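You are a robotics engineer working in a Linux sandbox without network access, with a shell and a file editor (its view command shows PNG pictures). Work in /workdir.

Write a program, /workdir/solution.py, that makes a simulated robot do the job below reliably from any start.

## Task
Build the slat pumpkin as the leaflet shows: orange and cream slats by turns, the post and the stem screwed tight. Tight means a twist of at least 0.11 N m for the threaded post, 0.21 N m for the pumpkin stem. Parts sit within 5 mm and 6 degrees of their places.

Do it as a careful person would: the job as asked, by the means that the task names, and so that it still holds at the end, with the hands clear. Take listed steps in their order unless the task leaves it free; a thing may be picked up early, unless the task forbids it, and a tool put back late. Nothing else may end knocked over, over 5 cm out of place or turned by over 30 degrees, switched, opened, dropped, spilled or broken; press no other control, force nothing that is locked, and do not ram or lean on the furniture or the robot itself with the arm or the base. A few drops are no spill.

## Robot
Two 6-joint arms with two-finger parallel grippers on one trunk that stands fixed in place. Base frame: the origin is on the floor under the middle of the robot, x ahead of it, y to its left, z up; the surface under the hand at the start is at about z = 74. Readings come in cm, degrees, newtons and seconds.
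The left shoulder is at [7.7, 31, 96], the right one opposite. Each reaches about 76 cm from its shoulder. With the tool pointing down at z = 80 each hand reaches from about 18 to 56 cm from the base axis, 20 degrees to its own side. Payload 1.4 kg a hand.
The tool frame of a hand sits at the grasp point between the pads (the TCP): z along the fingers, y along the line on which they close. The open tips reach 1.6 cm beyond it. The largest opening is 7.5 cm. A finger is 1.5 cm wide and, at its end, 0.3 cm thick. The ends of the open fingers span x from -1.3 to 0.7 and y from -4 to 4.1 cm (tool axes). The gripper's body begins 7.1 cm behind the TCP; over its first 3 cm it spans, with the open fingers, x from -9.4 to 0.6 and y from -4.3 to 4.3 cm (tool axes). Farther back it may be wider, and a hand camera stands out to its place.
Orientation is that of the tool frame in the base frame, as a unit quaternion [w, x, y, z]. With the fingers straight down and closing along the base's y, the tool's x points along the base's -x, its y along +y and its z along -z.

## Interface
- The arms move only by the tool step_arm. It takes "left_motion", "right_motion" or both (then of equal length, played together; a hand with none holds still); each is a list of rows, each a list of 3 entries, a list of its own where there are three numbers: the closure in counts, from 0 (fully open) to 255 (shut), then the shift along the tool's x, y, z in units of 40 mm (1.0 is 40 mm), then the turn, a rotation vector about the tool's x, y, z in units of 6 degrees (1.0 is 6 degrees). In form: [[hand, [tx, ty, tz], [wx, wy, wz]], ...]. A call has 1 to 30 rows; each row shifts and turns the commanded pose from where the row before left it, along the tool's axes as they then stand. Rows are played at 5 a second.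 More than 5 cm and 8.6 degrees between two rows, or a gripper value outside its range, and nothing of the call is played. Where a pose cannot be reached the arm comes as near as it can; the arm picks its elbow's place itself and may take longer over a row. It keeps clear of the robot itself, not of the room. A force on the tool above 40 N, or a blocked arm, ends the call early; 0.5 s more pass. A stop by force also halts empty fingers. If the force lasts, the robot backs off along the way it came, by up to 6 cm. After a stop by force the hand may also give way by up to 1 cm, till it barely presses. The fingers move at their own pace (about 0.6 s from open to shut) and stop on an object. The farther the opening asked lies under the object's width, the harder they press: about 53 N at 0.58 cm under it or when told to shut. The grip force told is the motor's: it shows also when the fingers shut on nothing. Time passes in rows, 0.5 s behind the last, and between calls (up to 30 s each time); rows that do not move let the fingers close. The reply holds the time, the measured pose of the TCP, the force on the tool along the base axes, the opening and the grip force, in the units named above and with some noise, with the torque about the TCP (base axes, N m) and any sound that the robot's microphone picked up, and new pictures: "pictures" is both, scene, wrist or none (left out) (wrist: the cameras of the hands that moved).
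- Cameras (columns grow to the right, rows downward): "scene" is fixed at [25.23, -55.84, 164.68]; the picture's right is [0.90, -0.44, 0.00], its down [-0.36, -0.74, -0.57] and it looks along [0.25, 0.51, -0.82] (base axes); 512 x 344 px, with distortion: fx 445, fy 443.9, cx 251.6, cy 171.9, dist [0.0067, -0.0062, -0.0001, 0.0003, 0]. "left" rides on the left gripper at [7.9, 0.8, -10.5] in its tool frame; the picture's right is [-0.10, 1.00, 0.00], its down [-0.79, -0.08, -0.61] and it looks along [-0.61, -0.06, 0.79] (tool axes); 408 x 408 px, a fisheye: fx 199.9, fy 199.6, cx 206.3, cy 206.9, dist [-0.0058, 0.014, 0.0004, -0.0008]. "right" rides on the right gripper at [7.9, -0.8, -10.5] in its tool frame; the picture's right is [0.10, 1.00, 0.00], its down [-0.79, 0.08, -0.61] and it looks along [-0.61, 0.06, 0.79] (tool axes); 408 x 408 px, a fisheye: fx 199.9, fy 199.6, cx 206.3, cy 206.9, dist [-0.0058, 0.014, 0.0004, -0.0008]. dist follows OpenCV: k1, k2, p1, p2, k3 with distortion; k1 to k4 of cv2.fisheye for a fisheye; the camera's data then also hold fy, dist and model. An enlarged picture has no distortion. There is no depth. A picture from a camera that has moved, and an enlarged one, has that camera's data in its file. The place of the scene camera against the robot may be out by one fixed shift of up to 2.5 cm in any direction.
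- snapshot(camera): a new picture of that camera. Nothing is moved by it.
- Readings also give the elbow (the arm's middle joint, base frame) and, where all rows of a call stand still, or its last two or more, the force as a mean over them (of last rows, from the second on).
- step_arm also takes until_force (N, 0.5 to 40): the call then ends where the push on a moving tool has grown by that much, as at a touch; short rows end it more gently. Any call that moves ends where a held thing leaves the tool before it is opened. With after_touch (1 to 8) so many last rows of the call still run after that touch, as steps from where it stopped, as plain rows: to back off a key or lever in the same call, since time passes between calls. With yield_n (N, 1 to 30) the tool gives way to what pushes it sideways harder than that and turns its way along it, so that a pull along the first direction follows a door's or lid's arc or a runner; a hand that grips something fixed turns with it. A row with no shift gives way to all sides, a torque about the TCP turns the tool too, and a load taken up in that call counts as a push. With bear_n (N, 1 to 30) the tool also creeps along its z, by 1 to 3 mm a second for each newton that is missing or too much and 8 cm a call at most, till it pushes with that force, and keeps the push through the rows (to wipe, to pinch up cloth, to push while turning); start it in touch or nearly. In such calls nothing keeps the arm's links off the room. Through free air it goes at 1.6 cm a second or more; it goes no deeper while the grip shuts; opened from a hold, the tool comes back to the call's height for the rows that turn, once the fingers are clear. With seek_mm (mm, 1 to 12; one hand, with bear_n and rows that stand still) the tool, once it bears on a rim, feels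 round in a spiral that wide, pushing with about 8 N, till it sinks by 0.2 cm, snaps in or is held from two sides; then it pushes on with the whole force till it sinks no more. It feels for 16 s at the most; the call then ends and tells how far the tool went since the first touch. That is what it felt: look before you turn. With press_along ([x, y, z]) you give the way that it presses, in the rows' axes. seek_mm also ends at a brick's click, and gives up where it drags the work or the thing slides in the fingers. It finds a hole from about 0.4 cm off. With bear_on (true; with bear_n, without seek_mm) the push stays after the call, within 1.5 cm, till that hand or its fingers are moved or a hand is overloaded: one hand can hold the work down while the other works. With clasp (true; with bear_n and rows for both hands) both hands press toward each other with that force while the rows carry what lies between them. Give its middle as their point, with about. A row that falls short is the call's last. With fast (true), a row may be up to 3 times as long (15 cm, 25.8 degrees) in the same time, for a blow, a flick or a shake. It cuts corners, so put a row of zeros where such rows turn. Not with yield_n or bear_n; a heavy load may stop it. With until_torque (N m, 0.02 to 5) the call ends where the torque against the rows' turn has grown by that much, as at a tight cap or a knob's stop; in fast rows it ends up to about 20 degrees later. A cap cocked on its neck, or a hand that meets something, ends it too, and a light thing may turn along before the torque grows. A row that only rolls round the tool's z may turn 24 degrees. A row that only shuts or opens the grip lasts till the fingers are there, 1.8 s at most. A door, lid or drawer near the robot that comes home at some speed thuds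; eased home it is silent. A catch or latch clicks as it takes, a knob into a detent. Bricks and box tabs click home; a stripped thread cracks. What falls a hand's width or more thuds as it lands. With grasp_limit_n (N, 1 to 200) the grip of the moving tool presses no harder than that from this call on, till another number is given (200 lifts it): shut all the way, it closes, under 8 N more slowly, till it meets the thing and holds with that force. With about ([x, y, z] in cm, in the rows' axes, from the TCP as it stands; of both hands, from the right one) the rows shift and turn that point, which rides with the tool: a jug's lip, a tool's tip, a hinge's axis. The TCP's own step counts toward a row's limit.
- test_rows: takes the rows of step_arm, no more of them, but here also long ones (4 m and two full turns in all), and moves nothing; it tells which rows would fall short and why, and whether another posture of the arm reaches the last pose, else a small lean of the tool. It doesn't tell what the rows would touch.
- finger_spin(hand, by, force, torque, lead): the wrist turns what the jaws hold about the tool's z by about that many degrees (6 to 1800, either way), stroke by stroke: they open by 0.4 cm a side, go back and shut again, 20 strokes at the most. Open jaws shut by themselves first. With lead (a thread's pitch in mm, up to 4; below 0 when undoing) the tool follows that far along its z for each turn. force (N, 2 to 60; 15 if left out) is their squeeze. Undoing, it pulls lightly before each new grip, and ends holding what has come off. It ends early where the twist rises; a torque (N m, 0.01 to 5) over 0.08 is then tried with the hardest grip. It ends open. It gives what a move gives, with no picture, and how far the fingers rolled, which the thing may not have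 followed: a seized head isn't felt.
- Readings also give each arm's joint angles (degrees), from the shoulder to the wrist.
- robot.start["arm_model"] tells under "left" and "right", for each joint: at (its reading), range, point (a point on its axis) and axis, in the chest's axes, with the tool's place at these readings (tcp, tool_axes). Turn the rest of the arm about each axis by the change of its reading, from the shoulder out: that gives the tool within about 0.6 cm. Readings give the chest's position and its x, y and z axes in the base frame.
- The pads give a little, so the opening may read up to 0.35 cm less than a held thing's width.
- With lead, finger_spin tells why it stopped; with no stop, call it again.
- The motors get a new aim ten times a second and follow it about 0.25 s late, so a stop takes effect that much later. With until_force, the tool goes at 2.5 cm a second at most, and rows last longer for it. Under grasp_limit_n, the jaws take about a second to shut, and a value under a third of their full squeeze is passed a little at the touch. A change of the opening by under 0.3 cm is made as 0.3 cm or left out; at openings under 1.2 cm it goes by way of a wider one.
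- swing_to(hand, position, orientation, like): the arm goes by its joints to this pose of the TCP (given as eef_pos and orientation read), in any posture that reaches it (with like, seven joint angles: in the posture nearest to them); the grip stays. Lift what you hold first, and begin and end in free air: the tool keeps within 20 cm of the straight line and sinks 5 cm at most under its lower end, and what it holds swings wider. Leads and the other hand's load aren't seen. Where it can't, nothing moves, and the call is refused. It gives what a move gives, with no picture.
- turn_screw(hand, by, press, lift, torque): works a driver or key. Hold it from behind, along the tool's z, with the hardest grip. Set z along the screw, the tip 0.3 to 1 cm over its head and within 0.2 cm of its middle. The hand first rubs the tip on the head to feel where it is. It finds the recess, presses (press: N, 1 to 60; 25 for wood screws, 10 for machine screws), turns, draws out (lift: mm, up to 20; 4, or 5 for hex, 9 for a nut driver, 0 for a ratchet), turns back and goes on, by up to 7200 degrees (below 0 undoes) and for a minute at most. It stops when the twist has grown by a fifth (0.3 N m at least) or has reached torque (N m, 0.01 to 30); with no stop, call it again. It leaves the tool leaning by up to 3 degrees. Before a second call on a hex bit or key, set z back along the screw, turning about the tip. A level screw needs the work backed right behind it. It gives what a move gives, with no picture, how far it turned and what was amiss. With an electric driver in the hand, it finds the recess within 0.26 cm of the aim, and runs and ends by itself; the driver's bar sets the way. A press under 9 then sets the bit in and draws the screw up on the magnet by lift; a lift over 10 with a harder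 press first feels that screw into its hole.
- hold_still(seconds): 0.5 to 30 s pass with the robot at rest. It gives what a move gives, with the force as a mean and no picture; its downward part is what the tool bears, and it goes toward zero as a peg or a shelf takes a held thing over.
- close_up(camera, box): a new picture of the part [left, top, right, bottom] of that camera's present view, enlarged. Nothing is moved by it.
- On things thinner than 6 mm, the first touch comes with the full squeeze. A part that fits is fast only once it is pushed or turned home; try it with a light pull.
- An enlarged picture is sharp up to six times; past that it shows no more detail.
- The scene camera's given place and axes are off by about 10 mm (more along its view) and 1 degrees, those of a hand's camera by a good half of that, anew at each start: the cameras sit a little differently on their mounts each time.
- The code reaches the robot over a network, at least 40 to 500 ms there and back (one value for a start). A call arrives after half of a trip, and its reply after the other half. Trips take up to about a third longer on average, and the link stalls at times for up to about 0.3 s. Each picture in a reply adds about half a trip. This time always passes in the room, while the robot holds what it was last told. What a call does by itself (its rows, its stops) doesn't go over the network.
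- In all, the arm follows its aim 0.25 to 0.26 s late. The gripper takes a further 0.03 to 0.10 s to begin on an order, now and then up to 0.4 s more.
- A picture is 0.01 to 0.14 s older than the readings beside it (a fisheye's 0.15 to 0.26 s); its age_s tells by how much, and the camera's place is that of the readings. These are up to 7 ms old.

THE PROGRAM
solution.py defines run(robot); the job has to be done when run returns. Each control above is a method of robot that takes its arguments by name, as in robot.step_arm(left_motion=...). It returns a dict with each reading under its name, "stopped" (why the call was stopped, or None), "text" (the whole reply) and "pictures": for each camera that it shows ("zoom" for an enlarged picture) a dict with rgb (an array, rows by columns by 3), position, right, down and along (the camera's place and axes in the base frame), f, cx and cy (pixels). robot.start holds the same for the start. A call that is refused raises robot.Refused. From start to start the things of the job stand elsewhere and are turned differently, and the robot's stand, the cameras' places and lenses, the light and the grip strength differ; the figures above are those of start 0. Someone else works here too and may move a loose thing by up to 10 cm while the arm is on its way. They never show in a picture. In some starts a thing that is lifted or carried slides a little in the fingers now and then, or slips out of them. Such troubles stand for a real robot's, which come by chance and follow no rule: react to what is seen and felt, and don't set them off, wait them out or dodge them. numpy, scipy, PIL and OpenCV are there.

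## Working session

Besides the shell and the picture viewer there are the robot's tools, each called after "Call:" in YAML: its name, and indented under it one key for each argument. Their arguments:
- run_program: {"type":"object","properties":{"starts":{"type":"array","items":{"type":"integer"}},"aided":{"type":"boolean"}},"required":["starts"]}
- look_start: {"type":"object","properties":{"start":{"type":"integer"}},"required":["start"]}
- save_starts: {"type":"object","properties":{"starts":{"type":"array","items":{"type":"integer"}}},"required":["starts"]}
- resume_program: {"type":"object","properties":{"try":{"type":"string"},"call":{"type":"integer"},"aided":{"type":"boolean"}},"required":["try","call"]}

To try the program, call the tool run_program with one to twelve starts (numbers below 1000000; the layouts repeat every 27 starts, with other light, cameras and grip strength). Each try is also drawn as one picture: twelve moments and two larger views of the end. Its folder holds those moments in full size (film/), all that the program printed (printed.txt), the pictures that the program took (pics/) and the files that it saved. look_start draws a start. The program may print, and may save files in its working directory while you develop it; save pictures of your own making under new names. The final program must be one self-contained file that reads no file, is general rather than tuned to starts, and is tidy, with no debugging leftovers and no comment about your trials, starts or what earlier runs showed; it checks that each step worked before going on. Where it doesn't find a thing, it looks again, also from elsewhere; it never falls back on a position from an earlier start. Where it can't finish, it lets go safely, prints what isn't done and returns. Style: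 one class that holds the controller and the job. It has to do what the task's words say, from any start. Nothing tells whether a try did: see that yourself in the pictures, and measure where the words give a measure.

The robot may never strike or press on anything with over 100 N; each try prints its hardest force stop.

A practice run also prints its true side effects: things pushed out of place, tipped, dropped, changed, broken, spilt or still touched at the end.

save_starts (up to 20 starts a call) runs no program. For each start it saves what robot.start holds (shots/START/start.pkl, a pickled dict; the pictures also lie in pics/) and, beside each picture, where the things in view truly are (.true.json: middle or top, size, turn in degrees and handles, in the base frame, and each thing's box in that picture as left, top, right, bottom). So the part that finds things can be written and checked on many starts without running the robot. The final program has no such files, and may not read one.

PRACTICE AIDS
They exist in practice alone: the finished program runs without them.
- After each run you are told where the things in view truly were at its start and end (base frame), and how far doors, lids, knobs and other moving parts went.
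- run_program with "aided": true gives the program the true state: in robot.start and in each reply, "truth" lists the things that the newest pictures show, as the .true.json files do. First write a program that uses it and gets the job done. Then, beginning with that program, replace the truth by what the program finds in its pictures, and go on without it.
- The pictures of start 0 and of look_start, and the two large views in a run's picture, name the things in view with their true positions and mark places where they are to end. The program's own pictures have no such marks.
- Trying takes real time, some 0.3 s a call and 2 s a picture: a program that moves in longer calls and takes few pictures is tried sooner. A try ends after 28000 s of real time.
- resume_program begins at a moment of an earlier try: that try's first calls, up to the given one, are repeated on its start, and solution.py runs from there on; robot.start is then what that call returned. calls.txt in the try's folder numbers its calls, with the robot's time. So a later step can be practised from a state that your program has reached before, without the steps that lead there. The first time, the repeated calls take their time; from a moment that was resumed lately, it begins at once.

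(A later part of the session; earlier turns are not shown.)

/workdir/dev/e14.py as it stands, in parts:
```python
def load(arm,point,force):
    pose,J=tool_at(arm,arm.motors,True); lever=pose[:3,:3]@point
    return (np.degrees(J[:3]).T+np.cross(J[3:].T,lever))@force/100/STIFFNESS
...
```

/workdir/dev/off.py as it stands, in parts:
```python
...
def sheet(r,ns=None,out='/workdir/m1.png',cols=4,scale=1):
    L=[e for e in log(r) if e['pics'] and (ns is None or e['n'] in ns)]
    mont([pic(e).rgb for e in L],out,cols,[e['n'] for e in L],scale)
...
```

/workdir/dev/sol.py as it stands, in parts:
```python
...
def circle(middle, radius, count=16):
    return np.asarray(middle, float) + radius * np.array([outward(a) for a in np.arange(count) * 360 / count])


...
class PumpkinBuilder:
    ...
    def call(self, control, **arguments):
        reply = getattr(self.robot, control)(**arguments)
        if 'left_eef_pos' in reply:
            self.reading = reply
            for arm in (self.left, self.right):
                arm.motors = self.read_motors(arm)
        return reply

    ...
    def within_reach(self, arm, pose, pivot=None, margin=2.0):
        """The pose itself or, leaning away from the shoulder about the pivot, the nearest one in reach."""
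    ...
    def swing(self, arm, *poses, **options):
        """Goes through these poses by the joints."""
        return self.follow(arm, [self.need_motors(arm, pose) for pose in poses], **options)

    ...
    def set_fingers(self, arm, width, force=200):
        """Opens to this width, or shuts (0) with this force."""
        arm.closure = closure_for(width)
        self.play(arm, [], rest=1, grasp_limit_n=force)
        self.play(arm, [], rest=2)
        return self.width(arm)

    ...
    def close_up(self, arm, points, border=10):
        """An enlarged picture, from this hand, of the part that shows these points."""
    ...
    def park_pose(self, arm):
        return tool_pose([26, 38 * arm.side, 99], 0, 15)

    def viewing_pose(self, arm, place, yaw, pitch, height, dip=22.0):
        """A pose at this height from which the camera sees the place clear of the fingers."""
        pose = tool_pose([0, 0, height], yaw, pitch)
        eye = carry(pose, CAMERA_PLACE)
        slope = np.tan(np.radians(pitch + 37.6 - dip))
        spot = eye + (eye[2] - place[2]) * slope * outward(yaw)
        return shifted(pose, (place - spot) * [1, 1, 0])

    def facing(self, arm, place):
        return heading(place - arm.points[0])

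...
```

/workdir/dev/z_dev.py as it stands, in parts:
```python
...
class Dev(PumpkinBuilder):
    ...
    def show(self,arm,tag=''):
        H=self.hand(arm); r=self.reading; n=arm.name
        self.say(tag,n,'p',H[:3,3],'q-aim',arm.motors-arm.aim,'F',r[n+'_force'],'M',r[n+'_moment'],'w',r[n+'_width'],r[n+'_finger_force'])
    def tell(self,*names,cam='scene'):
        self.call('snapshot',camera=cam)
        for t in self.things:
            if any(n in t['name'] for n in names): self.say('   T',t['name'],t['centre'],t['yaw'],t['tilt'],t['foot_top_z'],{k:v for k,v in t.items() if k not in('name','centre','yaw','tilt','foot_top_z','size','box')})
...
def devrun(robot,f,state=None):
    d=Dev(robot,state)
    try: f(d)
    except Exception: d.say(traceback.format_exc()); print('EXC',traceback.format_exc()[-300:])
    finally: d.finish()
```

```bash
cd /workdir; cat dev/e_slats.py; cat dev/z_dev.py; cat dev/mk.sh; cat dev/o.sh; cat dev/off.py; cat dev/p_prep.txt
```

```text
    # ---- The slats ----

    def survey_rack(self, arm):
        """Finds the five slats in the rack on this hand's side, and their colours."""
        for y, height in ((24, 101), (17, 99), (31, 103)):
            middle = np.array([48.0, y * arm.side, RACK_TOP])
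            self.swing(arm, self.within_reach(arm, self.viewing_pose(arm, middle + [2, 0, 5], 0, 25, height)), rest=2)
            view = self.close_up(arm, [middle + [x, y, z] for x in (-6, 10) for y in (-17, 17) for z in (0, 13)], 0)
            poses = poses_about(upright(middle), 9, 20.5, step=RACK_PITCH / 16)
            scores = outline_scores(view, SLAT_EDGES, poses, 0.13).reshape(-1, 161)
            rows = sum(scores[:, 16 * k:16 * k + 97] for k in range(5)) / 5
            row, column = np.unravel_index(rows.argmax(), rows.shape)
            found = poses.reshape(-1, 161, 4, 4)[row, column:column + 65:16]
            slats = [SimpleNamespace(arm=arm, pose=pose, colour=slat_colour(view, pose)) for pose in found]
            if rows.max() > 0.35 and scores[row, column:column + 65:16].min() > 0.2:
                self.racked += slats
                return
        raise RuntimeError(f'the {arm.name} rack of slats was not found')

    def slot_pose(self, slot, disc=None):
        """The pose of a slat that sits in this slot."""
        return (self.disc if disc is None else disc) @ upright([0, 0, 0], 36 * slot)

    def slat_grip(self, slat_pose):
        return slat_pose @ tool_pose(SLAT_GRIP, 0, SLAT_PITCH)

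    def pick_slat(self, slat):
        """Lifts a slat out of its rack. Gives its pose in the tool's frame, or None if the fingers are empty."""
        arm = slat.arm
        arm.closure = closure_for(2.8)
        self.swing(arm, self.within_reach(arm, shifted(self.slat_grip(slat.pose), [-2, 0, 8])), rest=2, pace=3.5)
        view = self.close_up(arm, carry(slat.pose, SLAT_EDGES[:, 0]), 20)
        poses = poses_about(slat.pose, 1.6, 1.6)
        guess = poses[outline_scores(view, SLAT_EDGES, poses, 0.1).argmax()]
        pose, share, _ = fit_outline(view, SLAT_EDGES, guess, [0.5, 0.5, 0.15, 0.5, 0.3, 2], pivot=(5, 0, 0))
        if share < 0.4:
            return None
        slat.pose = pose
        grip = self.slat_grip(pose)
        self.glide(arm, shifted(grip, [0, 0, 4.5]), grip, pace=1.2)
        self.settle(arm, grip, tolerance=0.25, tries=2)
        self.set_fingers(arm, 0)
        held = inverse(self.hand(arm)) @ pose
        planned = inverse(grip) @ pose
        held = frame(held[:3, 3] * [1, 0, 1], turn(gap(planned, held)[3:] * [0, 1, 0]) @ planned[:3, :3])
        lifted = shifted(self.hand(arm), [0, 0, 3])
        self.glide(arm, lifted, pace=0.7, rest=0)
        self.glide(arm, shifted(lifted, [-9, 0, CLEAR + 11.5 - lifted[2, 3]]), pace=2.5, rest=0)
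        return held if self.width(arm) > 0.25 else None

    def check_held_slat(self, view, arm, held):
        """Measures, by the foot of its inner edge, how the slat has turned in the fingers."""
        hand = self.hand(arm)
        leans = np.arange(-10, 10.1, 0.4)
        poses = [hand @ held @ frame(SLAT_GRIP, turn([0, lean, 0])) @ frame(-SLAT_GRIP) for lean in leans]
        guess = poses[(outline_scores(view, SLAT_FOOT_EDGES, poses, 0.06) - 0.005 * np.abs(leans)).argmax()]
        pose, share, _ = fit_outline(view, SLAT_FOOT_EDGES, guess, [0.1, 0.15, 0.02, 0.6, 0.8, 0.2],
                                     (0.2, 0.12, 0.08), pivot=SLAT_GRIP)
        return inverse(hand) @ pose if share > 0.4 else held

    def sight_slots(self, view, doubt):
        """Measures the disc's pose by its empty slots and its rim. None if it is not near its last place."""
        for slot in self.filled:
            cover(view, carry(self.slot_pose(slot), SLAT_EDGES[:, 0]))
        cover(view, carry(self.disc, POST_EDGES[:, 0]))
        slots = slot_edges([slot for slot in range(10) if slot not in self.filled])
        poses = poses_about(self.disc, doubt, doubt, 9)
        guess = poses[outline_scores(view, np.vstack([slots, DISC_EDGES]), poses, 0.12).argmax()]
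        guess = fit_outline(view, np.vstack([slots, DISC_EDGES]), guess, [1, 1, 0.2, 0.4, 0.4, 5], (0.25, 0.15))[0]
        pose, share, _ = fit_outline(view, slots, guess, [0.3, 0.3, 0.1, 0.3, 0.3, 1], (0.15, 0.1), dark=True)
        if share < 0.5:
            return None
        self.disc = upright([*pose[:2, 3], DISC_TOP], heading(pose[:3, 0]))
        return pose

    @staticmethod
    def slat_over(seat, held, out, aside, up, lean=0.0, tilt=0.0):
        """The tool's pose that has the tab's outer end so far from where it enters the slot."""
        corner = frame([TAB_CORNER[0] + out, aside, up], turn([tilt, lean, 0]))
        return seat @ corner @ frame(-TAB_CORNER) @ inverse(held)

    def insert_slat(self, arm, seat, held, side, sink):
        """Sets the tab's lowest corner down beside the slot, slides it in and presses the slat home."""
        tip = carry(held, TAB_CORNER)

        def at(out, aside, up, lean=12.0, tilt=5.0):
            return self.slat_over(seat, held, out, side * aside, up, lean, -side * tilt)

        def tip_now():
            return (carry(inverse(seat) @ self.hand(arm), tip) - [TAB_CORNER[0], 0, 0]) * [1, side, 1]

        def lead(out, aside, down):
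            return self.push_lead(arm, tip, seat[:3, :3] @ [out, side * aside, -down])

        self.glide(arm, at(-0.12, -0.3, 1.0), at(-0.12, -0.3, 0.6), pace=1.0)
        self.settle(arm, at(-0.12, -0.3, 0.6), tip, tolerance=0.12, tries=3)
        self.glide(arm, at(-0.12, -0.3, -sink), pace=0.25)
        resting = arm.aim.copy()
        self.ease(arm, resting + lead(0, 0, 1.5), 2)
        landed = tip_now()
        for force in np.arange(1.2, 4.1, 0.55):
            self.ease(arm, resting + lead(0.3 * force, force, 1.5 - max(0, force - 2.5)), 2)
            slid = tip_now()[1] - 0.16 * force
            if slid > 1.2:
                return False
            if slid > max(-0.08, landed[1] + 0.1) or tip_now()[2] < landed[2] - 0.2:
                break
        out, aside = tip_now()[0], slid
        self.ease(arm, resting + lead(1.8, 0.8, 2.0), 3)
        self.glide(arm, at(out, aside, landed[2] - 0.2, 11, 0), start=at(out, aside, landed[2]), lead=lead(1.3, 0.4, 2))
        self.glide(arm, at(0, aside, landed[2] - 0.5, 3, 0), at(0, aside, landed[2] - 1.3, 0, 0), pace=0.25,
                   start=at(out, aside, landed[2] - 0.2, 11, 0), lead=lead(0.7, 0, 2.5))
        self.ease(arm, arm.aim + lead(-0.7, 0, 1.5), 2)
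        return tip_now()[2] < landed[2] - 0.95

    def set_slat(self, arm, held, slot):
        """Carries the held slat to its slot and seats it there. Gives whether it sits."""
        def beside(up):
            return self.slat_over(self.slot_pose(slot), held, 3.2, 0, up, 12)

        above = shifted(beside(1.5), [0, 0, CLEAR - DISC_TOP - 1.5])
        self.swing(arm, self.within_reach(arm, above), rest=2, pace=3.5)
        view = self.close_up(arm, circle(self.disc[:3, 3], DISC_RADIUS + 2), 4)
        cover(view, carry(self.hand(arm) @ held, SLAT_EDGES[:, 0]))
        if self.sight_slots(view, 2.0) is None:
            raise RuntimeError('disc lost')
        for attempt in range(5):
            self.glide(arm, beside(1.5), pace=2.0, rest=2)
            view = self.close_up(arm, carry(self.slot_pose(slot), [[x, y, 0] for x in (0, 9) for y in (-5, 5)]), 2)
            held = self.check_held_slat(view, arm, held)
            cover(view, carry(self.hand(arm) @ held, SLAT_EDGES[:, 0]))
            disc = self.sight_slots(view, 1.4)
            if disc is None:
                raise RuntimeError('disc lost')
            seat = self.slot_pose(slot, disc)
            if self.insert_slat(arm, seat, held, arm.side * (-1) ** attempt, 0.15 + 0.05 * attempt):
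                self.ease(arm, arm.motors, 2)
                self.set_fingers(arm, 1.9)
                self.glide(arm, shifted(self.hand(arm), [0, 0, 4.5]), pace=1.2, rest=0)
                self.glide(arm, shifted(self.hand(arm), [0, 0, 6]), pace=2.5, rest=0)
                self.filled[slot] = True
                return True
            self.ease(arm, arm.motors, 2)
            hand = self.hand(arm)
            self.glide(arm, shifted(hand, [0, 0, DISC_TOP + 1.3 - carry(hand @ held, TAB_CORNER)[2]]), pace=0.6)
        return False


import sys, pickle, os, traceback, time
np.set_printoptions(precision=2, suppress=True, linewidth=170)
class Dev(PumpkinBuilder):
    def __init__(self, robot, state=None):
        self.log=[]; self.truth={}; self.out=open('out.txt','w',buffering=1); self.ncall=0
        if state:
            if isinstance(state,tuple): self.__dict__.update(pickle.loads(pickle.load(open(f'/workdir/runs/{state[0]}/states.pkl','rb'))[state[1]]))
            else: self.__dict__.update(pickle.load(open(state,'rb')))
            self.robot=robot
            if 'left_eef_pos' in robot.start: self.reading=robot.start
        else: super().__init__(robot)
        for k,v in dict(post_set=False,racked=[],filled={},watch=None).items(): self.__dict__.setdefault(k,v)
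        for a in (self.left,self.right): a.lens.rgb=np.zeros((408,408,0))
        self.states={}
        self.note_truth(robot.start)
    def say(self,*a): print('[%d %.0f]'%(self.ncall,self.reading['time']),*a,file=self.out)
    def note_truth(self,r):
        if r.get('truth'):
            self.things=r['truth']
            for t in r['truth']: self.truth[t['name']]=t
    def call(self, control, **kw):
        r=super().call(control,**kw); self.ncall+=1; self.note_truth(r)
        e={k:v for k,v in r.items() if k!='pictures'}
        pics={c:dict(p,rgb=cv2.imencode('.png',p['rgb'])[1].tobytes()) for c,p in (r.get('pictures') or {}).items()}
        self.log.append(dict(n=self.ncall,control=control,kw=kw,reply=e,pics=pics,disc=self.disc,
            arms={a.name:dict(motors=a.motors.copy(),aim=a.aim.copy(),way=a.way.copy(),hand=self.hand(a),camera=self.camera(a),mount=a.mount) for a in (self.left,self.right)}))
        for l in r['text'].split('\n'):
            k=l.split(':')[0]
            if not (k=='time' or k.startswith(('left_','right_','chest')) or 'joints allow' in l or 'cx and cy of its own' in l or l.startswith('truth') or not l.strip()): self.say('   >',l[:300])
        if control!='step_arm': self.keep()
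        return r
    def play(self,*a,**k):
        r=super().play(*a,**k); self.keep()
        if self.watch:
            arm=a[0]; seat,held,pt,ref=self.watch; S=inverse(seat)@self.hand(arm)@held; tip=carry(held,pt)
            A=np.array([self.push_lead(arm,tip,seat[:3,k]) for k in range(3)]).T
            F=np.linalg.lstsq(A/FRICTION[:,None],(arm.aim-arm.motors)/FRICTION,rcond=None)[0]
            self.say('   .',carry(S,pt)-ref,turn_vector(S).round(1),'F',F.round(1))
        return r
    def insert_slat(self,arm,seat,held,side,sink):
        self.watch=(seat,held,TAB_CORNER,[4.85,0,0]); r=super().insert_slat(arm,seat,held,side,sink); self.watch=None
        self.say('INSERT',side,r); return r
    def check_held_slat(self,view,arm,held):
        h=super().check_held_slat(view,arm,held); D=inverse(held)@h; self.say('held',h is not held,'tab',carry(D,TAB_CORNER)-TAB_CORNER,turn_vector(D)); self.log[-1]['fit2']=(SLAT_FOOT_EDGES,self.hand(arm)@h); return h
    def sight_slots(self,view,doubt):
        p=super().sight_slots(view,doubt); self.log[-1]['fit']=('slots',p); self.log[-1]['hidden']=np.packbits(view.hidden)
        self.say('disc',None if p is None else (p[:3,3],turn_vector(p))); return p
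    def light(self):
        d={k:v for k,v in self.__dict__.items() if k not in('robot','log','out','states')}
        d['reading']={k:v for k,v in self.reading.items() if k!='pictures'}
        return pickle.dumps(d)
    def keep(self): self.states[self.ncall]=self.light()
    def show(self,arm,tag=''):
        H=self.hand(arm); r=self.reading; n=arm.name
        self.say(tag,n,'p',H[:3,3],'q-aim',arm.motors-arm.aim,'F',r[n+'_force'],'M',r[n+'_moment'],'w',r[n+'_width'],r[n+'_finger_force'])
    def tell(self,*names,cam='scene'):
        self.call('snapshot',camera=cam)
        for t in self.things:
            if any(n in t['name'] for n in names): self.say('   T',t['name'],t['centre'],t['yaw'],t['tilt'],t['foot_top_z'],{k:v for k,v in t.items() if k not in('name','centre','yaw','tilt','foot_top_z','size','box')})
    def checkpoint(self,tag):
        self.keep(); open(f'state_{tag}.pkl','wb').write(self.light()); self.say('CHECKPOINT',tag,'call',self.ncall)
    def finish(self): pickle.dump(self.log,open('log.pkl','wb')); pickle.dump(self.states,open('states.pkl','wb'))
def devrun(robot,f,state=None):
    d=Dev(robot,state)
    try: f(d)
    except Exception: d.say(traceback.format_exc()); print('EXC',traceback.format_exc()[-300:])
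    finally: d.finish()
#!/bin/bash
cd /workdir/dev; cat [a-y]_*.py z_dev.py "$@" > ../solution.py; cat [a-y]_*.py > sol.py; python3 -m py_compile ../solution.py
#!/bin/bash
cat /workdir/runs/$1*/out.txt | grep -v 'taken\|True$' | sed 's/\] \[/][/g; s/  */ /g; s/\[ /[/g; s/ \]/]/g; s/array//g; s/np.float64//g' | cut -c1-${2:-200}
import sys,glob,pickle
from sol import *
from PIL import Image
np.set_printoptions(precision=2, suppress=True, linewidth=170)
def rundir(r): return (glob.glob(f'/workdir/runs/{r}') or glob.glob(f'/workdir/runs/{r}*'))[0]
def state(r,tag):
    b=PumpkinBuilder.__new__(PumpkinBuilder); b.__dict__.update(pickle.load(open(f'{rundir(r)}/state_{tag}.pkl','rb'))); return b
def log(r): return pickle.load(open(f'{rundir(r)}/log.pkl','rb'))
def pic(e):
    c,p=list(e['pics'].items())[0]; p=dict(p,rgb=cv2.imdecode(np.frombuffer(p['rgb'],np.uint8),1)); cam=e['kw'].get('camera',c)
    return make_view(p,e['arms'][cam]['camera'] if cam!='scene' else None)
def mont(ims,out='/workdir/m1.png',cols=4,labels=None,scale=1):
    sys.path.insert(0,'/workdir'); from mont import mont as m
    m([np.clip(i,0,255).astype(np.uint8) for i in ims],out,cols,scale,[str(l) for l in labels] if labels is not None else None)
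def sheet(r,ns=None,out='/workdir/m1.png',cols=4,scale=1):
    L=[e for e in log(r) if e['pics'] and (ns is None or e['n'] in ns)]
    mont([pic(e).rgb for e in L],out,cols,[e['n'] for e in L],scale)
def draw(im,view,pts,col=(0,255,0),k=1):
    for u in project(view,pts): cv2.circle(im,(int(round((u[0]+.5)*k-.5)),int(round((u[1]+.5)*k-.5))),0 if k==1 else 1,col,-1)
    return im
def overlay(view,edges,pose,col=(0,255,0),im=None):
    im=np.clip(view.rgb,0,255).astype(np.uint8).copy() if im is None else im
    o=edges[on_outline(edges,carry(inverse(pose),view.pose[:3,3]))]; px=project(view,carry(pose,o[:,0])); px=px[in_sight(view,px)]
    for u in px: cv2.circle(im,(int(round(u[0])),int(round(u[1]))),1,col,-1)
    return im
def fits(r,ns=None,cols=5,scale=0.7,gain=1.0,out='/workdir/m1.png'):
    ims=[];lab=[]
    for e in log(r):
        if not e['pics'] or e['control']!='close_up' or (ns is not None and e['n'] not in ns): continue
        v=pic(e); im=np.clip(v.rgb*gain,0,255).astype(np.uint8)
        if 'hidden' in e:
            v.hidden=np.unpackbits(e['hidden'])[:v.hidden.size].reshape(v.hidden.shape)
            cv2.drawContours(im,cv2.findContours(v.hidden,cv2.RETR_LIST,cv2.CHAIN_APPROX_NONE)[0],-1,(0,120,255),1)
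        if 'fit' in e and e['fit'][1] is not None:
            k,p=e['fit']; E={'slat':SLAT_EDGES,'slots':np.vstack([slot_edges(range(10)),DISC_EDGES])}[k] if isinstance(k,str) else k
            overlay(v,E,p,im=im)
        if 'fit2' in e: v.hidden[:]=0; overlay(v,*e['fit2'],col=(0,255,255),im=im)
        ims.append(im); lab.append(e['n'])
    mont(ims,out,cols,lab,scale)
def at(r,n):
    b=PumpkinBuilder.__new__(PumpkinBuilder); b.__dict__.update(pickle.loads(pickle.load(open(rundir(r)+'/states.pkl','rb'))[n])); return b
def prepare(d):
    for arm in (d.left,d.right):
        d.swing(arm,d.park_pose(arm),tool_pose([25,25*arm.side,88],-50*arm.side,0),rest=2,pace=3.5); d.say('fingers',d.sight_fingers(arm)); d.swing(arm,d.park_pose(arm),pace=3.5)
    d.tell('disc'); t=d.truth['slotted disc']; c=np.array(t['centre']); c[2]=DISC_TOP
    d.calibrate(); d.disc_moved(upright(c+[1,1,0],0))
    arm=d.left if c[1]>0 else d.right
    yaw=d.facing(arm,c)
    for pitch,z,doubt in ((25,97,6),(30,89,3)):
        d.swing(arm,d.within_reach(arm,d.viewing_pose(arm,d.disc[:3,3],yaw,pitch,z)),rest=2); d.say(d.sight_disc(arm,doubt) is not None); d.calibrate(); d.say(d.disc[:3,3],arm.errors)
    d.set_fingers(arm,3.0)
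    for pitch in range(15,60,2):
        g=tool_pose([0,0,0],yaw,pitch); g=shifted(g,d.disc[:3,3]+[0,0,0.2]+0.25*outward(yaw)-carry(g,[0.68,0,1.58]))
        if d.motors_for(arm,shifted(g,[0,0,5]),4) is not None: break
    d.say('pitch',pitch)
    d.glide(arm,shifted(g,[0,0,5]),shifted(g,[0,0,2])); d.say('settle',d.settle(arm,shifted(g,[0,0,2])))
    d.glide(arm,g,pace=0.5); d.say('settle',d.settle(arm,g,tolerance=0.12))
    d.set_fingers(arm,0); d.show(arm)
    held=inverse(d.hand(arm))@d.disc
    dy=wrap(18-heading(d.disc[:3,0]),36)
    goal=upright(WORK_SPOT,heading(d.disc[:3,0])+dy)
    d.glide(arm,shifted(d.hand(arm),[-6,0,0]),goal@inverse(held),pace=1.0); d.show(arm); d.say('settle',d.settle(arm,goal@inverse(held),tolerance=0.2))
    d.set_fingers(arm,3.0); d.glide(arm,shifted(d.hand(arm),[0,0,10])); d.set_fingers(arm,7.5); d.tell('disc')
    d.disc_moved(goal)
    for a in (arm,d.left if arm is d.right else d.right):
        f=d.facing(a,WORK_SPOT)
        for k,(dyaw,pitch,z) in enumerate(((-45,20,97),(0,30,88),(-50,10,90),(-100,12,93),(10,5,87),(60,15,89),(100,12,92))):
            d.swing(a,d.within_reach(a,d.viewing_pose(a,WORK_SPOT,f+dyaw*a.side,pitch,z)),rest=2,pace=3.5); d.say(d.sight_disc(a,6.0 if k==0 else 2.0) is not None)
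            if k==0: d.calibrate()
        d.swing(a,d.park_pose(a),pace=3.5)
    t0=time.time(); m=d.calibrate(); d.say('cal',time.time()-t0,np.std(m),np.abs(m).max(),d.disc[:3,3],heading(d.disc[:3,0]),'\n',d.left.errors,'\n',d.right.errors); d.tell('disc')
    d.checkpoint('cal')
```

```bash
cd /workdir; cat dev/e6.py; echo ------; cat dev/e7.py; echo ------; cat dev/e8.py; echo -----; cat dev/e16.py; echo -----; cat dev/e17.py; tail -3 runs/021_start3/calls.txt; ls runs; ls runs/021_start3
```

```text
def prepare(d):
    for arm in (d.left,d.right):
        d.swing(arm,d.park_pose(arm),tool_pose([25,25*arm.side,88],-50*arm.side,0),rest=2,pace=3.5); d.say('fingers',d.sight_fingers(arm)); d.swing(arm,d.park_pose(arm),pace=3.5)
    d.tell('disc'); t=d.truth['slotted disc']; c=np.array(t['centre']); c[2]=DISC_TOP
    d.calibrate(); d.disc_moved(upright(c+[1,1,0],0))
    arm=d.left if c[1]>0 else d.right
    yaw=d.facing(arm,c)
    for pitch,z,doubt in ((25,97,6),(30,89,3)):
        d.swing(arm,d.within_reach(arm,d.viewing_pose(arm,d.disc[:3,3],yaw,pitch,z)),rest=2); d.say(d.sight_disc(arm,doubt) is not None); d.calibrate(); d.say(d.disc[:3,3],arm.errors)
    d.set_fingers(arm,3.0)
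    for pitch in range(15,60,2):
        g=tool_pose([0,0,0],yaw,pitch); g=shifted(g,d.disc[:3,3]+[0,0,0.2]+0.25*outward(yaw)-carry(g,[0.68,0,1.58]))
        if d.motors_for(arm,shifted(g,[0,0,5]),4) is not None: break
    d.say('pitch',pitch)
    d.glide(arm,shifted(g,[0,0,5]),shifted(g,[0,0,2])); d.say('settle',d.settle(arm,shifted(g,[0,0,2])))
    d.glide(arm,g,pace=0.5); d.say('settle',d.settle(arm,g,tolerance=0.12))
    d.set_fingers(arm,0); d.show(arm)
    held=inverse(d.hand(arm))@d.disc
    dy=wrap(18-heading(d.disc[:3,0]),36)
    goal=upright(WORK_SPOT,heading(d.disc[:3,0])+dy)
    d.glide(arm,shifted(d.hand(arm),[-6,0,0]),goal@inverse(held),pace=1.0); d.show(arm); d.say('settle',d.settle(arm,goal@inverse(held),tolerance=0.2))
    d.set_fingers(arm,3.0); d.glide(arm,shifted(d.hand(arm),[0,0,10])); d.set_fingers(arm,7.5); d.tell('disc')
    d.disc_moved(goal)
    for a in (arm,d.left if arm is d.right else d.right):
        f=d.facing(a,WORK_SPOT)
        for k,(dyaw,pitch,z) in enumerate(((-45,20,97),(0,30,88),(-50,10,90),(-100,12,93),(10,5,87),(60,15,89),(100,12,92))):
            d.swing(a,d.within_reach(a,d.viewing_pose(a,WORK_SPOT,f+dyaw*a.side,pitch,z)),rest=2,pace=3.5); d.say(d.sight_disc(a,6.0 if k==0 else 2.0) is not None)
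            if k==0: d.calibrate()
        d.swing(a,d.park_pose(a),pace=3.5)
    t0=time.time(); m=d.calibrate(); d.say('cal',time.time()-t0,np.std(m),np.abs(m).max(),d.disc[:3,3],heading(d.disc[:3,0]),'\n',d.left.errors,'\n',d.right.errors); d.tell('disc')
    d.checkpoint('cal')
def job(d):
    prepare(d)
    arm=d.left; c=np.array(d.truth['threaded post']['centre']); yaw=d.facing(arm,c)
    box=lambda z0,z1,r=2.5: np.vstack([circle([c[0],c[1],z0],r),circle([c[0],c[1],z1],r)])
    d.swing(arm,tool_pose([45,c[1]-6,99],20,40),rest=2); d.close_up(arm,box(74,90))
    for pitch in range(25,60):
        g=tool_pose([c[0],c[1],87.3],yaw,pitch)
        if d.motors_for(arm,shifted(g,[0,0,5]),3) is not None: break
    d.say('pitch',pitch,'cam',carry(g,CAMERA_PLACE))
    d.set_fingers(arm,4.5)
    d.swing(arm,nudged(shifted(g,[0,0,3]),[0,0,-6,0,0,0]),rest=2); d.close_up(arm,box(74,90))
    d.glide(arm,shifted(g,[0,0,3.5])); d.settle(arm,shifted(g,[0,0,3.5])); d.close_up(arm,box(84,90)); d.tell('post')
    d.glide(arm,g,pace=0.7); d.show(arm); d.say('settle',d.settle(arm,g)); d.close_up(arm,box(78,90)); d.call('close_up',camera='scene',box=[0,0,512,344])
    d.set_fingers(arm,0); d.show(arm); d.tell('post')
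    held=inverse(d.hand(arm))@upright([c[0],c[1],74.6])
    d.glide(arm,shifted(g,[0,0,4.5]),pace=0.7); d.show(arm); d.tell('post')
    p=shifted(g,[0,0,4.5]); p1=shifted(p,[-3,-9,0]); p2=shifted(p,[-20,-10,0])
    d.glide(arm,d.within_reach(arm,p1),p2); d.tell('post')
    over=upright(d.disc[:3,3]+[0,0,3],-25)@inverse(held)
    d.glide(arm,over); d.say('settle',d.settle(arm,over,point=held[:3,3])); d.tell('post','disc'); d.held=held
    c=d.disc[:3,3]; d.close_up(arm,box(76,92,3)); d.close_up(arm,box(76,81,2))
    o=d.right; d.swing(o,d.viewing_pose(o,c+[0,0,3],50,35,83,dip=15),rest=2); d.close_up(o,box(76,92,3)); d.close_up(o,box(76,81,2))
    d.checkpoint('post')
def run(robot): devrun(robot,job)
------
def job(d):
    arm=d.left; o=d.right; held=d.held; c=d.disc[:3,3]
    box=lambda z0,z1,r=2.5: np.vstack([circle([c[0],c[1],z0],r),circle([c[0],c[1],z1],r)])
    d.glide(o,shifted(d.hand(o),[0,-12,0])); d.swing(o,d.viewing_pose(o,c+[0,0,1],95,45,88,dip=18),rest=2); d.show(o)
    at=lambda h,yaw: upright(c+[0,0,h],yaw)@inverse(held)
    d.glide(arm,at(1.8,20)); d.say('settle',d.settle(arm,at(1.7,20),point=held[:3,3])); d.tell('post'); d.show(arm)
    for h in (1.3,0.9,0.5,0.1,-0.3):
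        d.glide(arm,at(h,20),pace=0.2,start=at(h+0.4,20),rest=3); d.show(arm,h); d.tell('post')
    d.close_up(o,box(76,80,1.5))
    for yaw in (-10,-40,-70):
        d.glide(arm,*[at(-0.3,y) for y in np.arange(yaw+25,yaw-1,-5)],start=at(-0.3,yaw+30),rest=3); d.show(arm,yaw); d.tell('post','disc')
    d.close_up(o,box(76,80,1.5))
    d.set_fingers(arm,4.0); d.tell('post','disc'); d.show(arm)
    d.glide(arm,shifted(d.hand(arm),[0,0,6])); d.tell('post','disc'); d.close_up(o,box(76,80,1.5))
    d.checkpoint('stand')
def run(robot): devrun(robot,job,'/workdir/runs/009_start3/state_post.pkl')
------
def rel(d):
    d.call('snapshot',camera='scene'); p,q=d.truth['threaded post'],d.truth['slotted disc']
    return 'post',p['centre'],p['tilt'],'disc',q['centre'],q['yaw'],'rel',wrap(p['yaw']-q['yaw'])
def job(d):
    arm=d.left; o=d.right; c=np.array([33.2,-0.8,76.4]); d.swing(o,d.park_pose(o))
    f=d.facing(arm,c); at=lambda z,yaw: tool_pose([c[0],c[1],z],f+yaw,0)
    d.glide(arm,d.within_reach(arm,at(95,0))); d.glide(arm,at(90,0),at(89,0),pace=0.7); d.set_fingers(arm,3.6)
    for k in range(7):
        d.glide(arm,*[at(89,y) for y in (0,50,100)]); d.say('settle',d.settle(arm,at(89,100),tolerance=0.15,tries=3)); d.set_fingers(arm,0,40); z=d.hand(arm)[2,3]-(0.6 if k<5 else 1.2)
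        d.glide(arm,at(z,100))
        for y in (100,50,0,-50):
            d.glide(arm,at(z,y-50),start=at(z,y)); r=d.reading; d.say(k,y-50,d.hand(arm)[:3,3],(arm.motors-arm.aim)[5].round(2),r['left_force'],r['left_moment'],*(rel(d) if y in (50,-50) else ''))
        d.glide(arm,shifted(d.hand(arm),[0,0,0.1])); d.set_fingers(arm,3.6); d.say(*rel(d)); c[:2]=d.truth['threaded post']['centre'][:2]
        d.checkpoint('spun')
def run(robot): devrun(robot,job,('011_start3',145))
-----
def job(d):
    last=d.left
    for slot,arm,colour in ((1,d.left,'orange'),(7,d.left,'orange'),(5,d.left,'orange'),(9,d.right,'orange'),(3,d.right,'orange'),(8,d.right,'cream'),(2,d.right,'cream'),(4,d.right,'cream'),(0,d.left,'cream'),(6,d.left,'cream')):
        if arm is not last: d.swing(last,d.park_pose(last),pace=3.5); last=arm
        if slot==1: ok=d.set_slat(arm,d.held,slot); d.say('SET',slot,ok); continue
        slat=[s for s in d.racked if s.arm is arm and s.colour==colour][0]; d.racked=[s for s in d.racked if s is not slat]
        held=d.pick_slat(slat); d.say('PICKED',slot,arm.name,slat.pose[:3,3],d.width(arm)); d.held=held; d.checkpoint('x')
        ok=d.set_slat(arm,held,slot); d.say('SET',slot,ok); d.tell('disc')
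        if not ok: break
    d.swing(last,d.park_pose(last))
def run(robot): devrun(robot,job,('020_start3',282))
-----
def job(d):
    arm=d.left; held=d.held; tip=carry(held,TAB_CORNER)
    for slot in (1,7,5):
        seat=shifted(d.slot_pose(slot),[0,0,3.0])
        at=lambda out,up: d.slat_over(seat,held,out,-0.3,up,12,-7)
        err=lambda out,up: carry(inverse(seat)@d.hand(arm),tip)-[4.85+out,-0.3,up]
        d.swing(arm,d.within_reach(arm,shifted(at(3.2,1.5),[0,0,13])),pace=3.5)
        for variant,(p1,p2) in enumerate(((1.0,1.0),(0.25,0.25),(0.6,0.35))):
            for k in range(4):
                j=np.array([0.3,0.2])*np.random.randn(2)
                d.glide(arm,at(3.2+j[0],2.5+j[1]),pace=2); e0=err(3.2+j[0],2.5+j[1])
                if variant==2: d.glide(arm,at(0.6,2.6),pace=1.2); e0=err(0.6,2.6); d.glide(arm,at(0.2,1.0),pace=p1)
                else: d.glide(arm,at(0.6,2.6),pace=1.2,rest=0); e0=err(0.6,2.6); d.glide(arm,at(0.2,1.0),pace=p1)
                e1=err(0.2,1.0); w1=arm.way.copy(); lead=arm.aim-arm.motors-arm.way*FRICTION
                d.glide(arm,at(0,-0.2),pace=p2,lead=lead); e2=err(0,-0.2); w2=arm.way.copy()
                d.play(arm,[],rest=3)
                d.say(slot,variant,e0,e1,e2,err(0,-0.2)-e2,'lead',lead.round(1),''.join('+' if a==b else 'x' for a,b in zip(w1,w2)))
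        d.glide(arm,at(3.2,2.5),at(3.2,14),pace=3)
def run(robot): devrun(robot,job,('020_start3',282))
713 1254.8 s step_arm
714 1255.2 s snapshot
715 1260.6 s step_arm
003_start15
003_start18
004_start26
005_start24
005_start6
006_start24
006_start6
007_start26
008_start1
008_start2
008_start26
008_start3
008_start4
009_start3
010_start3
011_start3
012_start3
013_start3
014_start3
015_start3
016_start3
016_start7
017_start3
018_start3
019_start3
020_start3
021_start3
022_start3
calls.txt
film
film.png
log.pkl
out.txt
pics
printed.txt
solution.py
state_x.pkl
states.pkl
```

View /workdir/start0/pics/000_scene.png

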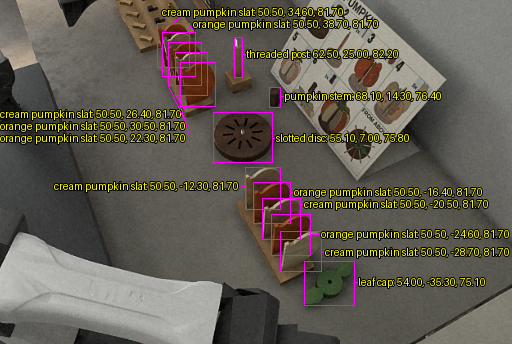

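View /workdir/runs/021_start3/film.png

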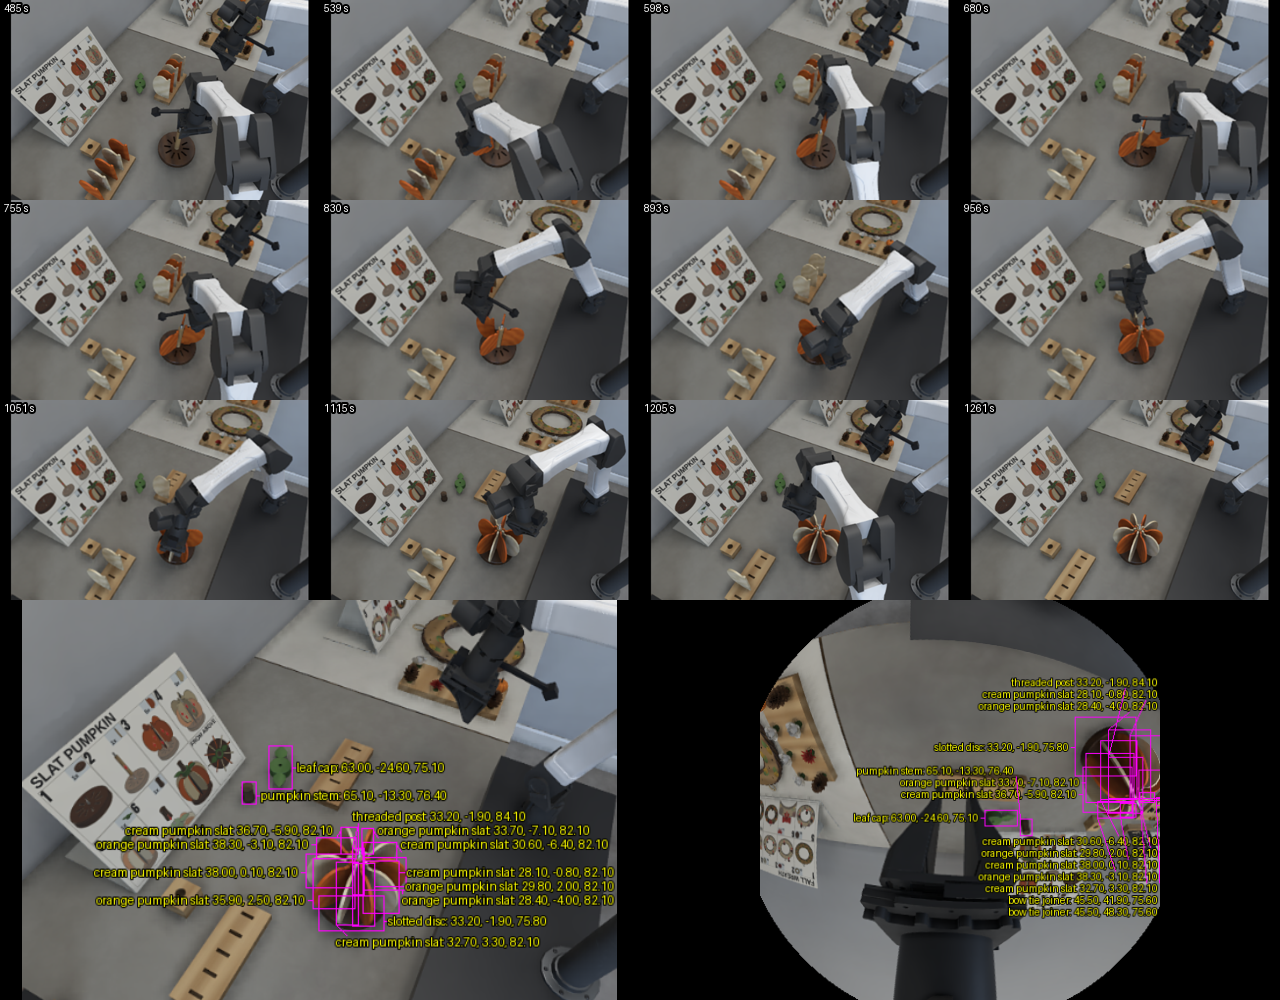

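```bash
cd /workdir; python3 - <<'E'
import json,glob,numpy as np
for s in range(27):
    T={}
    for f in glob.glob(f'shots/{s}/**/*.true.json',recursive=True):
        j=json.load(open(f))
        for t in (j if isinstance(j,list) else j.get('things',[])): T[t['name']+('' if 'slat' not in t['name'] else str(t['centre'][1]))]=t
    g=lambda n:(np.round(T[n]['centre'][:2],1).tolist(),T[n]['yaw']) if n in T else None
    print(s,'disc',g('slotted disc'),'post',g('threaded post'),'stem',g('pumpkin stem'),'cap',g('leaf cap'))
print(T['leaf cap'],T['pumpkin stem'],T.keys())
E
```

```text
0 disc ([55.1, 7.0], -20.0) post ([62.5, 25.0], -90.0) stem ([68.1, 14.3], -114.0) cap ([54.0, -35.3], -166.0)
1 disc ([57.4, 0.0], 2.0) post ([62.5, 20.0], -90.0) stem ([69.3, 2.8], -97.0) cap ([63.7, -14.1], -9.0)
2 disc ([50.6, 9.3], -134.0) post ([62.5, 25.0], -90.0) stem ([65.7, 10.0], -102.0) cap ([64.0, -19.6], 155.0)
3 disc ([49.1, -3.8], -23.0) post ([62.5, 15.0], -90.0) stem ([65.1, -13.3], -94.0) cap ([63.0, -24.6], -63.0)
4 disc ([44.0, -2.5], 158.0) post ([62.5, 20.0], -90.0) stem ([66.7, 9.6], -9.0) cap ([64.6, -24.9], 135.0)
5 disc ([54.6, 7.6], 110.0) post ([62.5, 25.0], -90.0) stem ([67.8, 15.1], -90.0) cap ([64.0, -18.7], 155.0)
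6 disc ([43.0, 1.2], -70.0) post ([62.5, 15.0], -90.0) stem ([64.7, -4.6], 166.0) cap ([72.0, -34.8], 134.0)
7 disc ([48.0, 3.5], 101.0) post ([62.5, 25.0], -90.0) stem ([56.1, 17.5], 84.0) cap ([48.9, -39.4], 0.0)
8 disc ([42.5, 11.7], -76.0) post ([62.5, 25.0], -90.0) stem ([57.3, -1.2], -130.0) cap ([66.8, -24.7], 96.0)
9 disc ([42.0, -5.7], -83.0) post ([62.5, 20.0], -90.0) stem ([50.7, 8.2], -65.0) cap ([56.9, -4.8], 92.0)
10 disc ([43.2, 3.3], 175.0) post ([62.5, 20.0], -90.0) stem ([56.8, 12.2], 107.0) cap ([64.4, -15.5], -34.0)
11 disc ([52.4, 6.2], 12.0) post ([62.5, 25.0], -90.0) stem ([67.9, 17.3], -155.0) cap ([63.1, -25.8], -96.0)
12 disc ([46.5, 8.1], -18.0) post ([62.5, 25.0], -90.0) stem ([63.3, 14.4], 31.0) cap ([63.2, -3.1], 117.0)
13 disc ([50.9, -5.5], -77.0) post ([62.5, 15.0], -90.0) stem ([65.1, 4.7], -45.0) cap ([67.6, -6.2], -89.0)
14 disc ([47.8, 2.8], 150.0) post ([62.5, 20.0], -90.0) stem ([61.4, 3.0], 11.0) cap ([64.9, -25.2], -125.0)
15 disc ([53.7, -7.7], 84.0) post ([62.5, 15.0], -90.0) stem ([56.7, 5.4], 34.0) cap ([63.6, -28.1], 55.0)
16 disc ([51.2, 4.4], 180.0) post ([62.5, 25.0], -90.0) stem ([57.5, 17.2], 177.0) cap ([65.4, -4.0], -110.0)
17 disc ([55.1, 4.9], 91.0) post ([62.5, 25.0], -90.0) stem ([55.9, 17.9], 76.0) cap ([63.3, -22.3], 100.0)
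18 disc ([45.8, 3.8], 55.0) post ([62.5, 25.0], -90.0) stem ([63.1, 4.0], -26.0) cap ([63.8, -17.7], -46.0)
19 disc ([47.9, 5.2], -93.0) post ([62.5, 25.0], -90.0) stem ([68.3, 4.5], -168.0) cap ([63.9, -8.2], -10.0)
20 disc ([49.7, 3.0], -65.0) post ([62.5, 25.0], -90.0) stem ([66.1, 18.8], -159.0) cap ([69.0, -24.7], 14.0)
21 disc ([41.8, 12.5], 95.0) post ([62.5, 25.0], -90.0) stem ([58.7, 15.9], 67.0) cap ([65.7, -19.3], 86.0)
22 disc ([55.7, -1.5], -104.0) post ([62.5, 20.0], -90.0) stem ([56.8, 12.2], -54.0) cap ([64.0, -21.1], -164.0)
23 disc ([46.8, 2.6], 109.0) post ([62.5, 25.0], -90.0) stem ([60.5, 11.7], -98.0) cap ([62.5, -19.3], 118.0)
24 disc ([42.0, 5.8], -157.0) post ([62.5, 25.0], -90.0) stem ([56.0, 0.9], 165.0) cap ([60.4, -12.3], -85.0)
25 disc ([59.1, -10.3], 95.0) post ([62.5, 15.0], -90.0) stem ([65.0, 1.9], -104.0) cap ([63.4, -26.9], 152.0)
26 disc ([45.8, 3.0], -136.0) post ([62.5, 25.0], -90.0) stem ([62.9, 14.9], -73.0) cap ([65.9, -1.7], 93.0)
{'name': 'leaf cap', 'centre': [65.9, -1.7, 75.1], 'size': [14.2, 5.4, 2.2], 'yaw': 93.0, 'tilt': 0, 'foot_top_z': [74.0, 76.2], 'box': [65, 251, 96, 269]} {'name': 'pumpkin stem', 'centre': [62.9, 14.9, 76.4], 'size': [3.0, 3.0, 4.8], 'yaw': -73.0, 'tilt': 0, 'foot_top_z': [74.0, 78.8]} dict_keys(['slotted disc', 'orange pumpkin slat38.7', 'cream pumpkin slat34.6', 'orange pumpkin slat-16.4', 'cream pumpkin slat26.4', 'orange pumpkin slat30.5', 'cream pumpkin slat-12.3', 'orange pumpkin slat22.3', 'cream pumpkin slat-28.7', 'orange pumpkin slat-24.6', 'cream pumpkin slat-20.5', 'leaf cap', 'threaded post', 'pumpkin stem', 'cone pick', 'rose pick'])
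```

```bash
cd /workdir; cat > dev/e18.py <<'E'
def job(d):
    arm=d.right; d.tell('cap','stem','disc','post')
    cap=np.array(d.truth['leaf cap']['centre']); st=np.array(d.truth['pumpkin stem']['centre']); c=d.disc[:3,3]
    box=lambda c,z0,z1,r: np.vstack([circle([c[0],c[1],z0],r),circle([c[0],c[1],z1],r)])
    d.set_fingers(arm,7.5)
    d.swing(arm,d.within_reach(arm,d.viewing_pose(arm,np.array([60,-15,74.]),15,30,100)),rest=2,pace=3.5); d.call('snapshot',camera='right')
    d.close_up(arm,np.vstack([box(cap,74,76,8),box(st,74,79,3)]))
    for tgt,r,z1 in ((cap,8,76.2),(st,2.5,79)):
        f=d.facing(arm,tgt)
        for pitch,z,dy in ((30,92,0),(40,84,0),(50,80,0)):
            d.swing(arm,d.within_reach(arm,d.viewing_pose(arm,tgt,f+dy,pitch,z)),rest=2,pace=2.5); d.close_up(arm,box(tgt,74,z1,r),4); d.show(arm)
        d.swing(arm,d.within_reach(arm,d.viewing_pose(arm,np.array([60,-15,74.]),15,30,100)),pace=3.5)
    top=c+[0,0,13]; f=d.facing(arm,c)
    for pitch,z in ((10,101),(0,97),(30,95)):
        d.swing(arm,d.within_reach(arm,d.viewing_pose(arm,top,f,pitch,z)),rest=2,pace=2.5); d.close_up(arm,box(c,87,92,9),4); d.close_up(arm,box(c,88,92,3),4); d.show(arm)
    d.swing(arm,d.park_pose(arm),pace=3.5)
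def run(robot): devrun(robot,job,('021_start3',max(pickle.load(open('/workdir/runs/021_start3/states.pkl','rb')))))
E
dev/mk.sh e18.py; python3 -c "
import pickle;print(max(pickle.load(open('/workdir/runs/021_start3/states.pkl','rb'))))"
```

```text
715
```

Call:
resume_program:
  try: "021_start3"
  call: 715
  aided: true

```text
start 3: the program ran to its end; ended at 1305 s after 30 calls; force stops 0; side effects: none; picture: runs/023_start3/film.png
truly, at the start (base frame, cm): slotted disc middle [49.1, -3.8, 75.8], turned -23.0 degrees; orange pumpkin slat middle [50.5, 28.7, 81.7], turned 0.0 degrees; cream pumpkin slat middle [50.5, 24.6, 81.7], turned 0.0 degrees; orange pumpkin slat middle [50.5, -26.4, 81.7], turned 0.0 degrees; cream pumpkin slat middle [50.5, 16.4, 81.7], turned 0.0 degrees; orange pumpkin slat middle [50.5, 20.5, 81.7], turned 0.0 degrees; cream pumpkin slat middle [50.5, -22.3, 81.7], turned 0.0 degrees; orange pumpkin slat middle [50.5, 12.3, 81.7], turned 0.0 degrees; cream pumpkin slat middle [50.5, -38.7, 81.7], turned 0.0 degrees; orange pumpkin slat middle [50.5, -34.6, 81.7], turned 0.0 degrees; cream pumpkin slat middle [50.5, -30.5, 81.7], turned 0.0 degrees; leaf cap middle [63.0, -24.6, 75.1], turned -63.0 degrees; threaded post middle [62.5, 15.0, 82.2], turned -90.0 degrees; pumpkin stem middle [65.1, -13.3, 76.4], turned -94.0 degrees; bow tie joiner middle [45.5, 41.9, 75.6], turned -90.0 degrees; bow tie joiner middle [45.5, 48.3, 75.6], turned -90.0 degrees
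truly, at the end (base frame, cm): slotted disc middle [33.2, -1.9, 75.8], turned -49.0 degrees; orange pumpkin slat middle [28.4, -4.0, 82.1], turned -156.0 degrees; cream pumpkin slat middle [30.6, -6.4, 82.1], turned -121.0 degrees; orange pumpkin slat middle [29.8, 2.0, 82.1], turned 132.0 degrees; cream pumpkin slat middle [38.0, 0.1, 82.1], turned 23.0 degrees; orange pumpkin slat middle [33.7, -7.1, 82.1], turned -84.0 degrees; cream pumpkin slat middle [28.1, -0.8, 82.1], turned 168.0 degrees; orange pumpkin slat middle [35.9, 2.5, 82.1], turned 59.0 degrees; cream pumpkin slat middle [36.7, -5.9, 82.1], turned -48.0 degrees; orange pumpkin slat middle [38.3, -3.1, 82.1], turned -12.0 degrees; cream pumpkin slat middle [32.7, 3.3, 82.1], turned 95.0 degrees; leaf cap middle [63.0, -24.6, 75.1], turned -63.0 degrees; threaded post middle [33.2, -1.9, 84.1], turned -115.0 degrees; pumpkin stem middle [65.1, -13.3, 76.4], turned -94.0 degrees; bow tie joiner middle [45.5, 41.9, 75.6], turned -90.0 degrees; bow tie joiner middle [45.5, 48.3, 75.6], turned -90.0 degrees
```

```bash
cd /workdir/dev; ./o.sh 023; python3 -c "
from off import *
sheet('023',cols=4,scale=0.9)"
```

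```text
[716 1261] T slotted disc [33.2, -1.9, 75.8] -49.0 0 [74.0, 77.6] {}
[716 1261] T leaf cap [63.0, -24.6, 75.1] -63.0 0 [74.0, 76.2] {}
[716 1261] T threaded post [33.2, -1.9, 84.1] -115.0 0 [76.4, 91.7] {}
[716 1261] T pumpkin stem [65.1, -13.3, 76.4] -94.0 0 [74.0, 78.8] {}
[723 1271] right p [52.29 -26.25 91.37] q-aim [0.4 -1.24 2.77 -0.89 1.02 0.42] F [-4.0, 0.5, -0.5] M [-0.08, 0.07, -0.09] w 7.5 0.1
[725 1273] right p [57.92 -25.99 83.17] q-aim [-0.06 -0.83 1.37 -0.63 0.61 -0.56] F [0.5, 0.6, 1.5] M [-0.02, 0.04, 0.0] w 7.5 0.0
[727 1276] right p [63.48 -25.51 79.46] q-aim [-0.39 -0.76 2.22 -0.94 0.33 -0.45] F [-4.5, -1.6, 2.1] M [-0.07, 0.03, 0.0] w 7.5 0.1
[730 1282] right p [56.48 -16.77 91.47] q-aim [-0.06 -0.97 2.2 -0.66 1. 0.7] F [-4.7, -1.4, -0.1] M [-0.02, 0.01, -0.09] w 7.5 0.1
[732 1285] right p [62.17 -14.96 83.17] q-aim [-0.13 -1.16 1.86 -0.87 0.69 0.4] F [-2.1, -1.1, 1.4] M [0.0, 0.04, -0.04] w 7.5 0.0
[734 1287] right p [68.42 -13.23 79.53] q-aim [0.05 -1.45 3.32 -1.49 0.61 -0.54] F [-5.6, -2.0, 1.0] M [-0.03, 0.04, -0.01] w 7.5 0.0
[738 1294] right p [33.22 -2.81 100.33] q-aim [0.07 -1.3 3.01 -1.95 0.03 0.53] F [-2.6, -3.0, -1.6] M [0.02, -0.06, -0.03] w 7.5 0.2
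[741 1297] right p [35.49 -0.82 96.36] q-aim [0.21 -1.85 4.09 -2.7 -0.79 0.42] F [-5.3, -3.7, -2.7] M [0.08, 0.0, -0.02] w 7.5 0.0
[744 1301] right p [34.38 -1.96 94.17] q-aim [0.3 1.15 0.52 -0.11 0.18 0.44] F [2.5, 2.8, 1.0] M [-0.04, 0.08, 0.03] w 7.5 0.0
```

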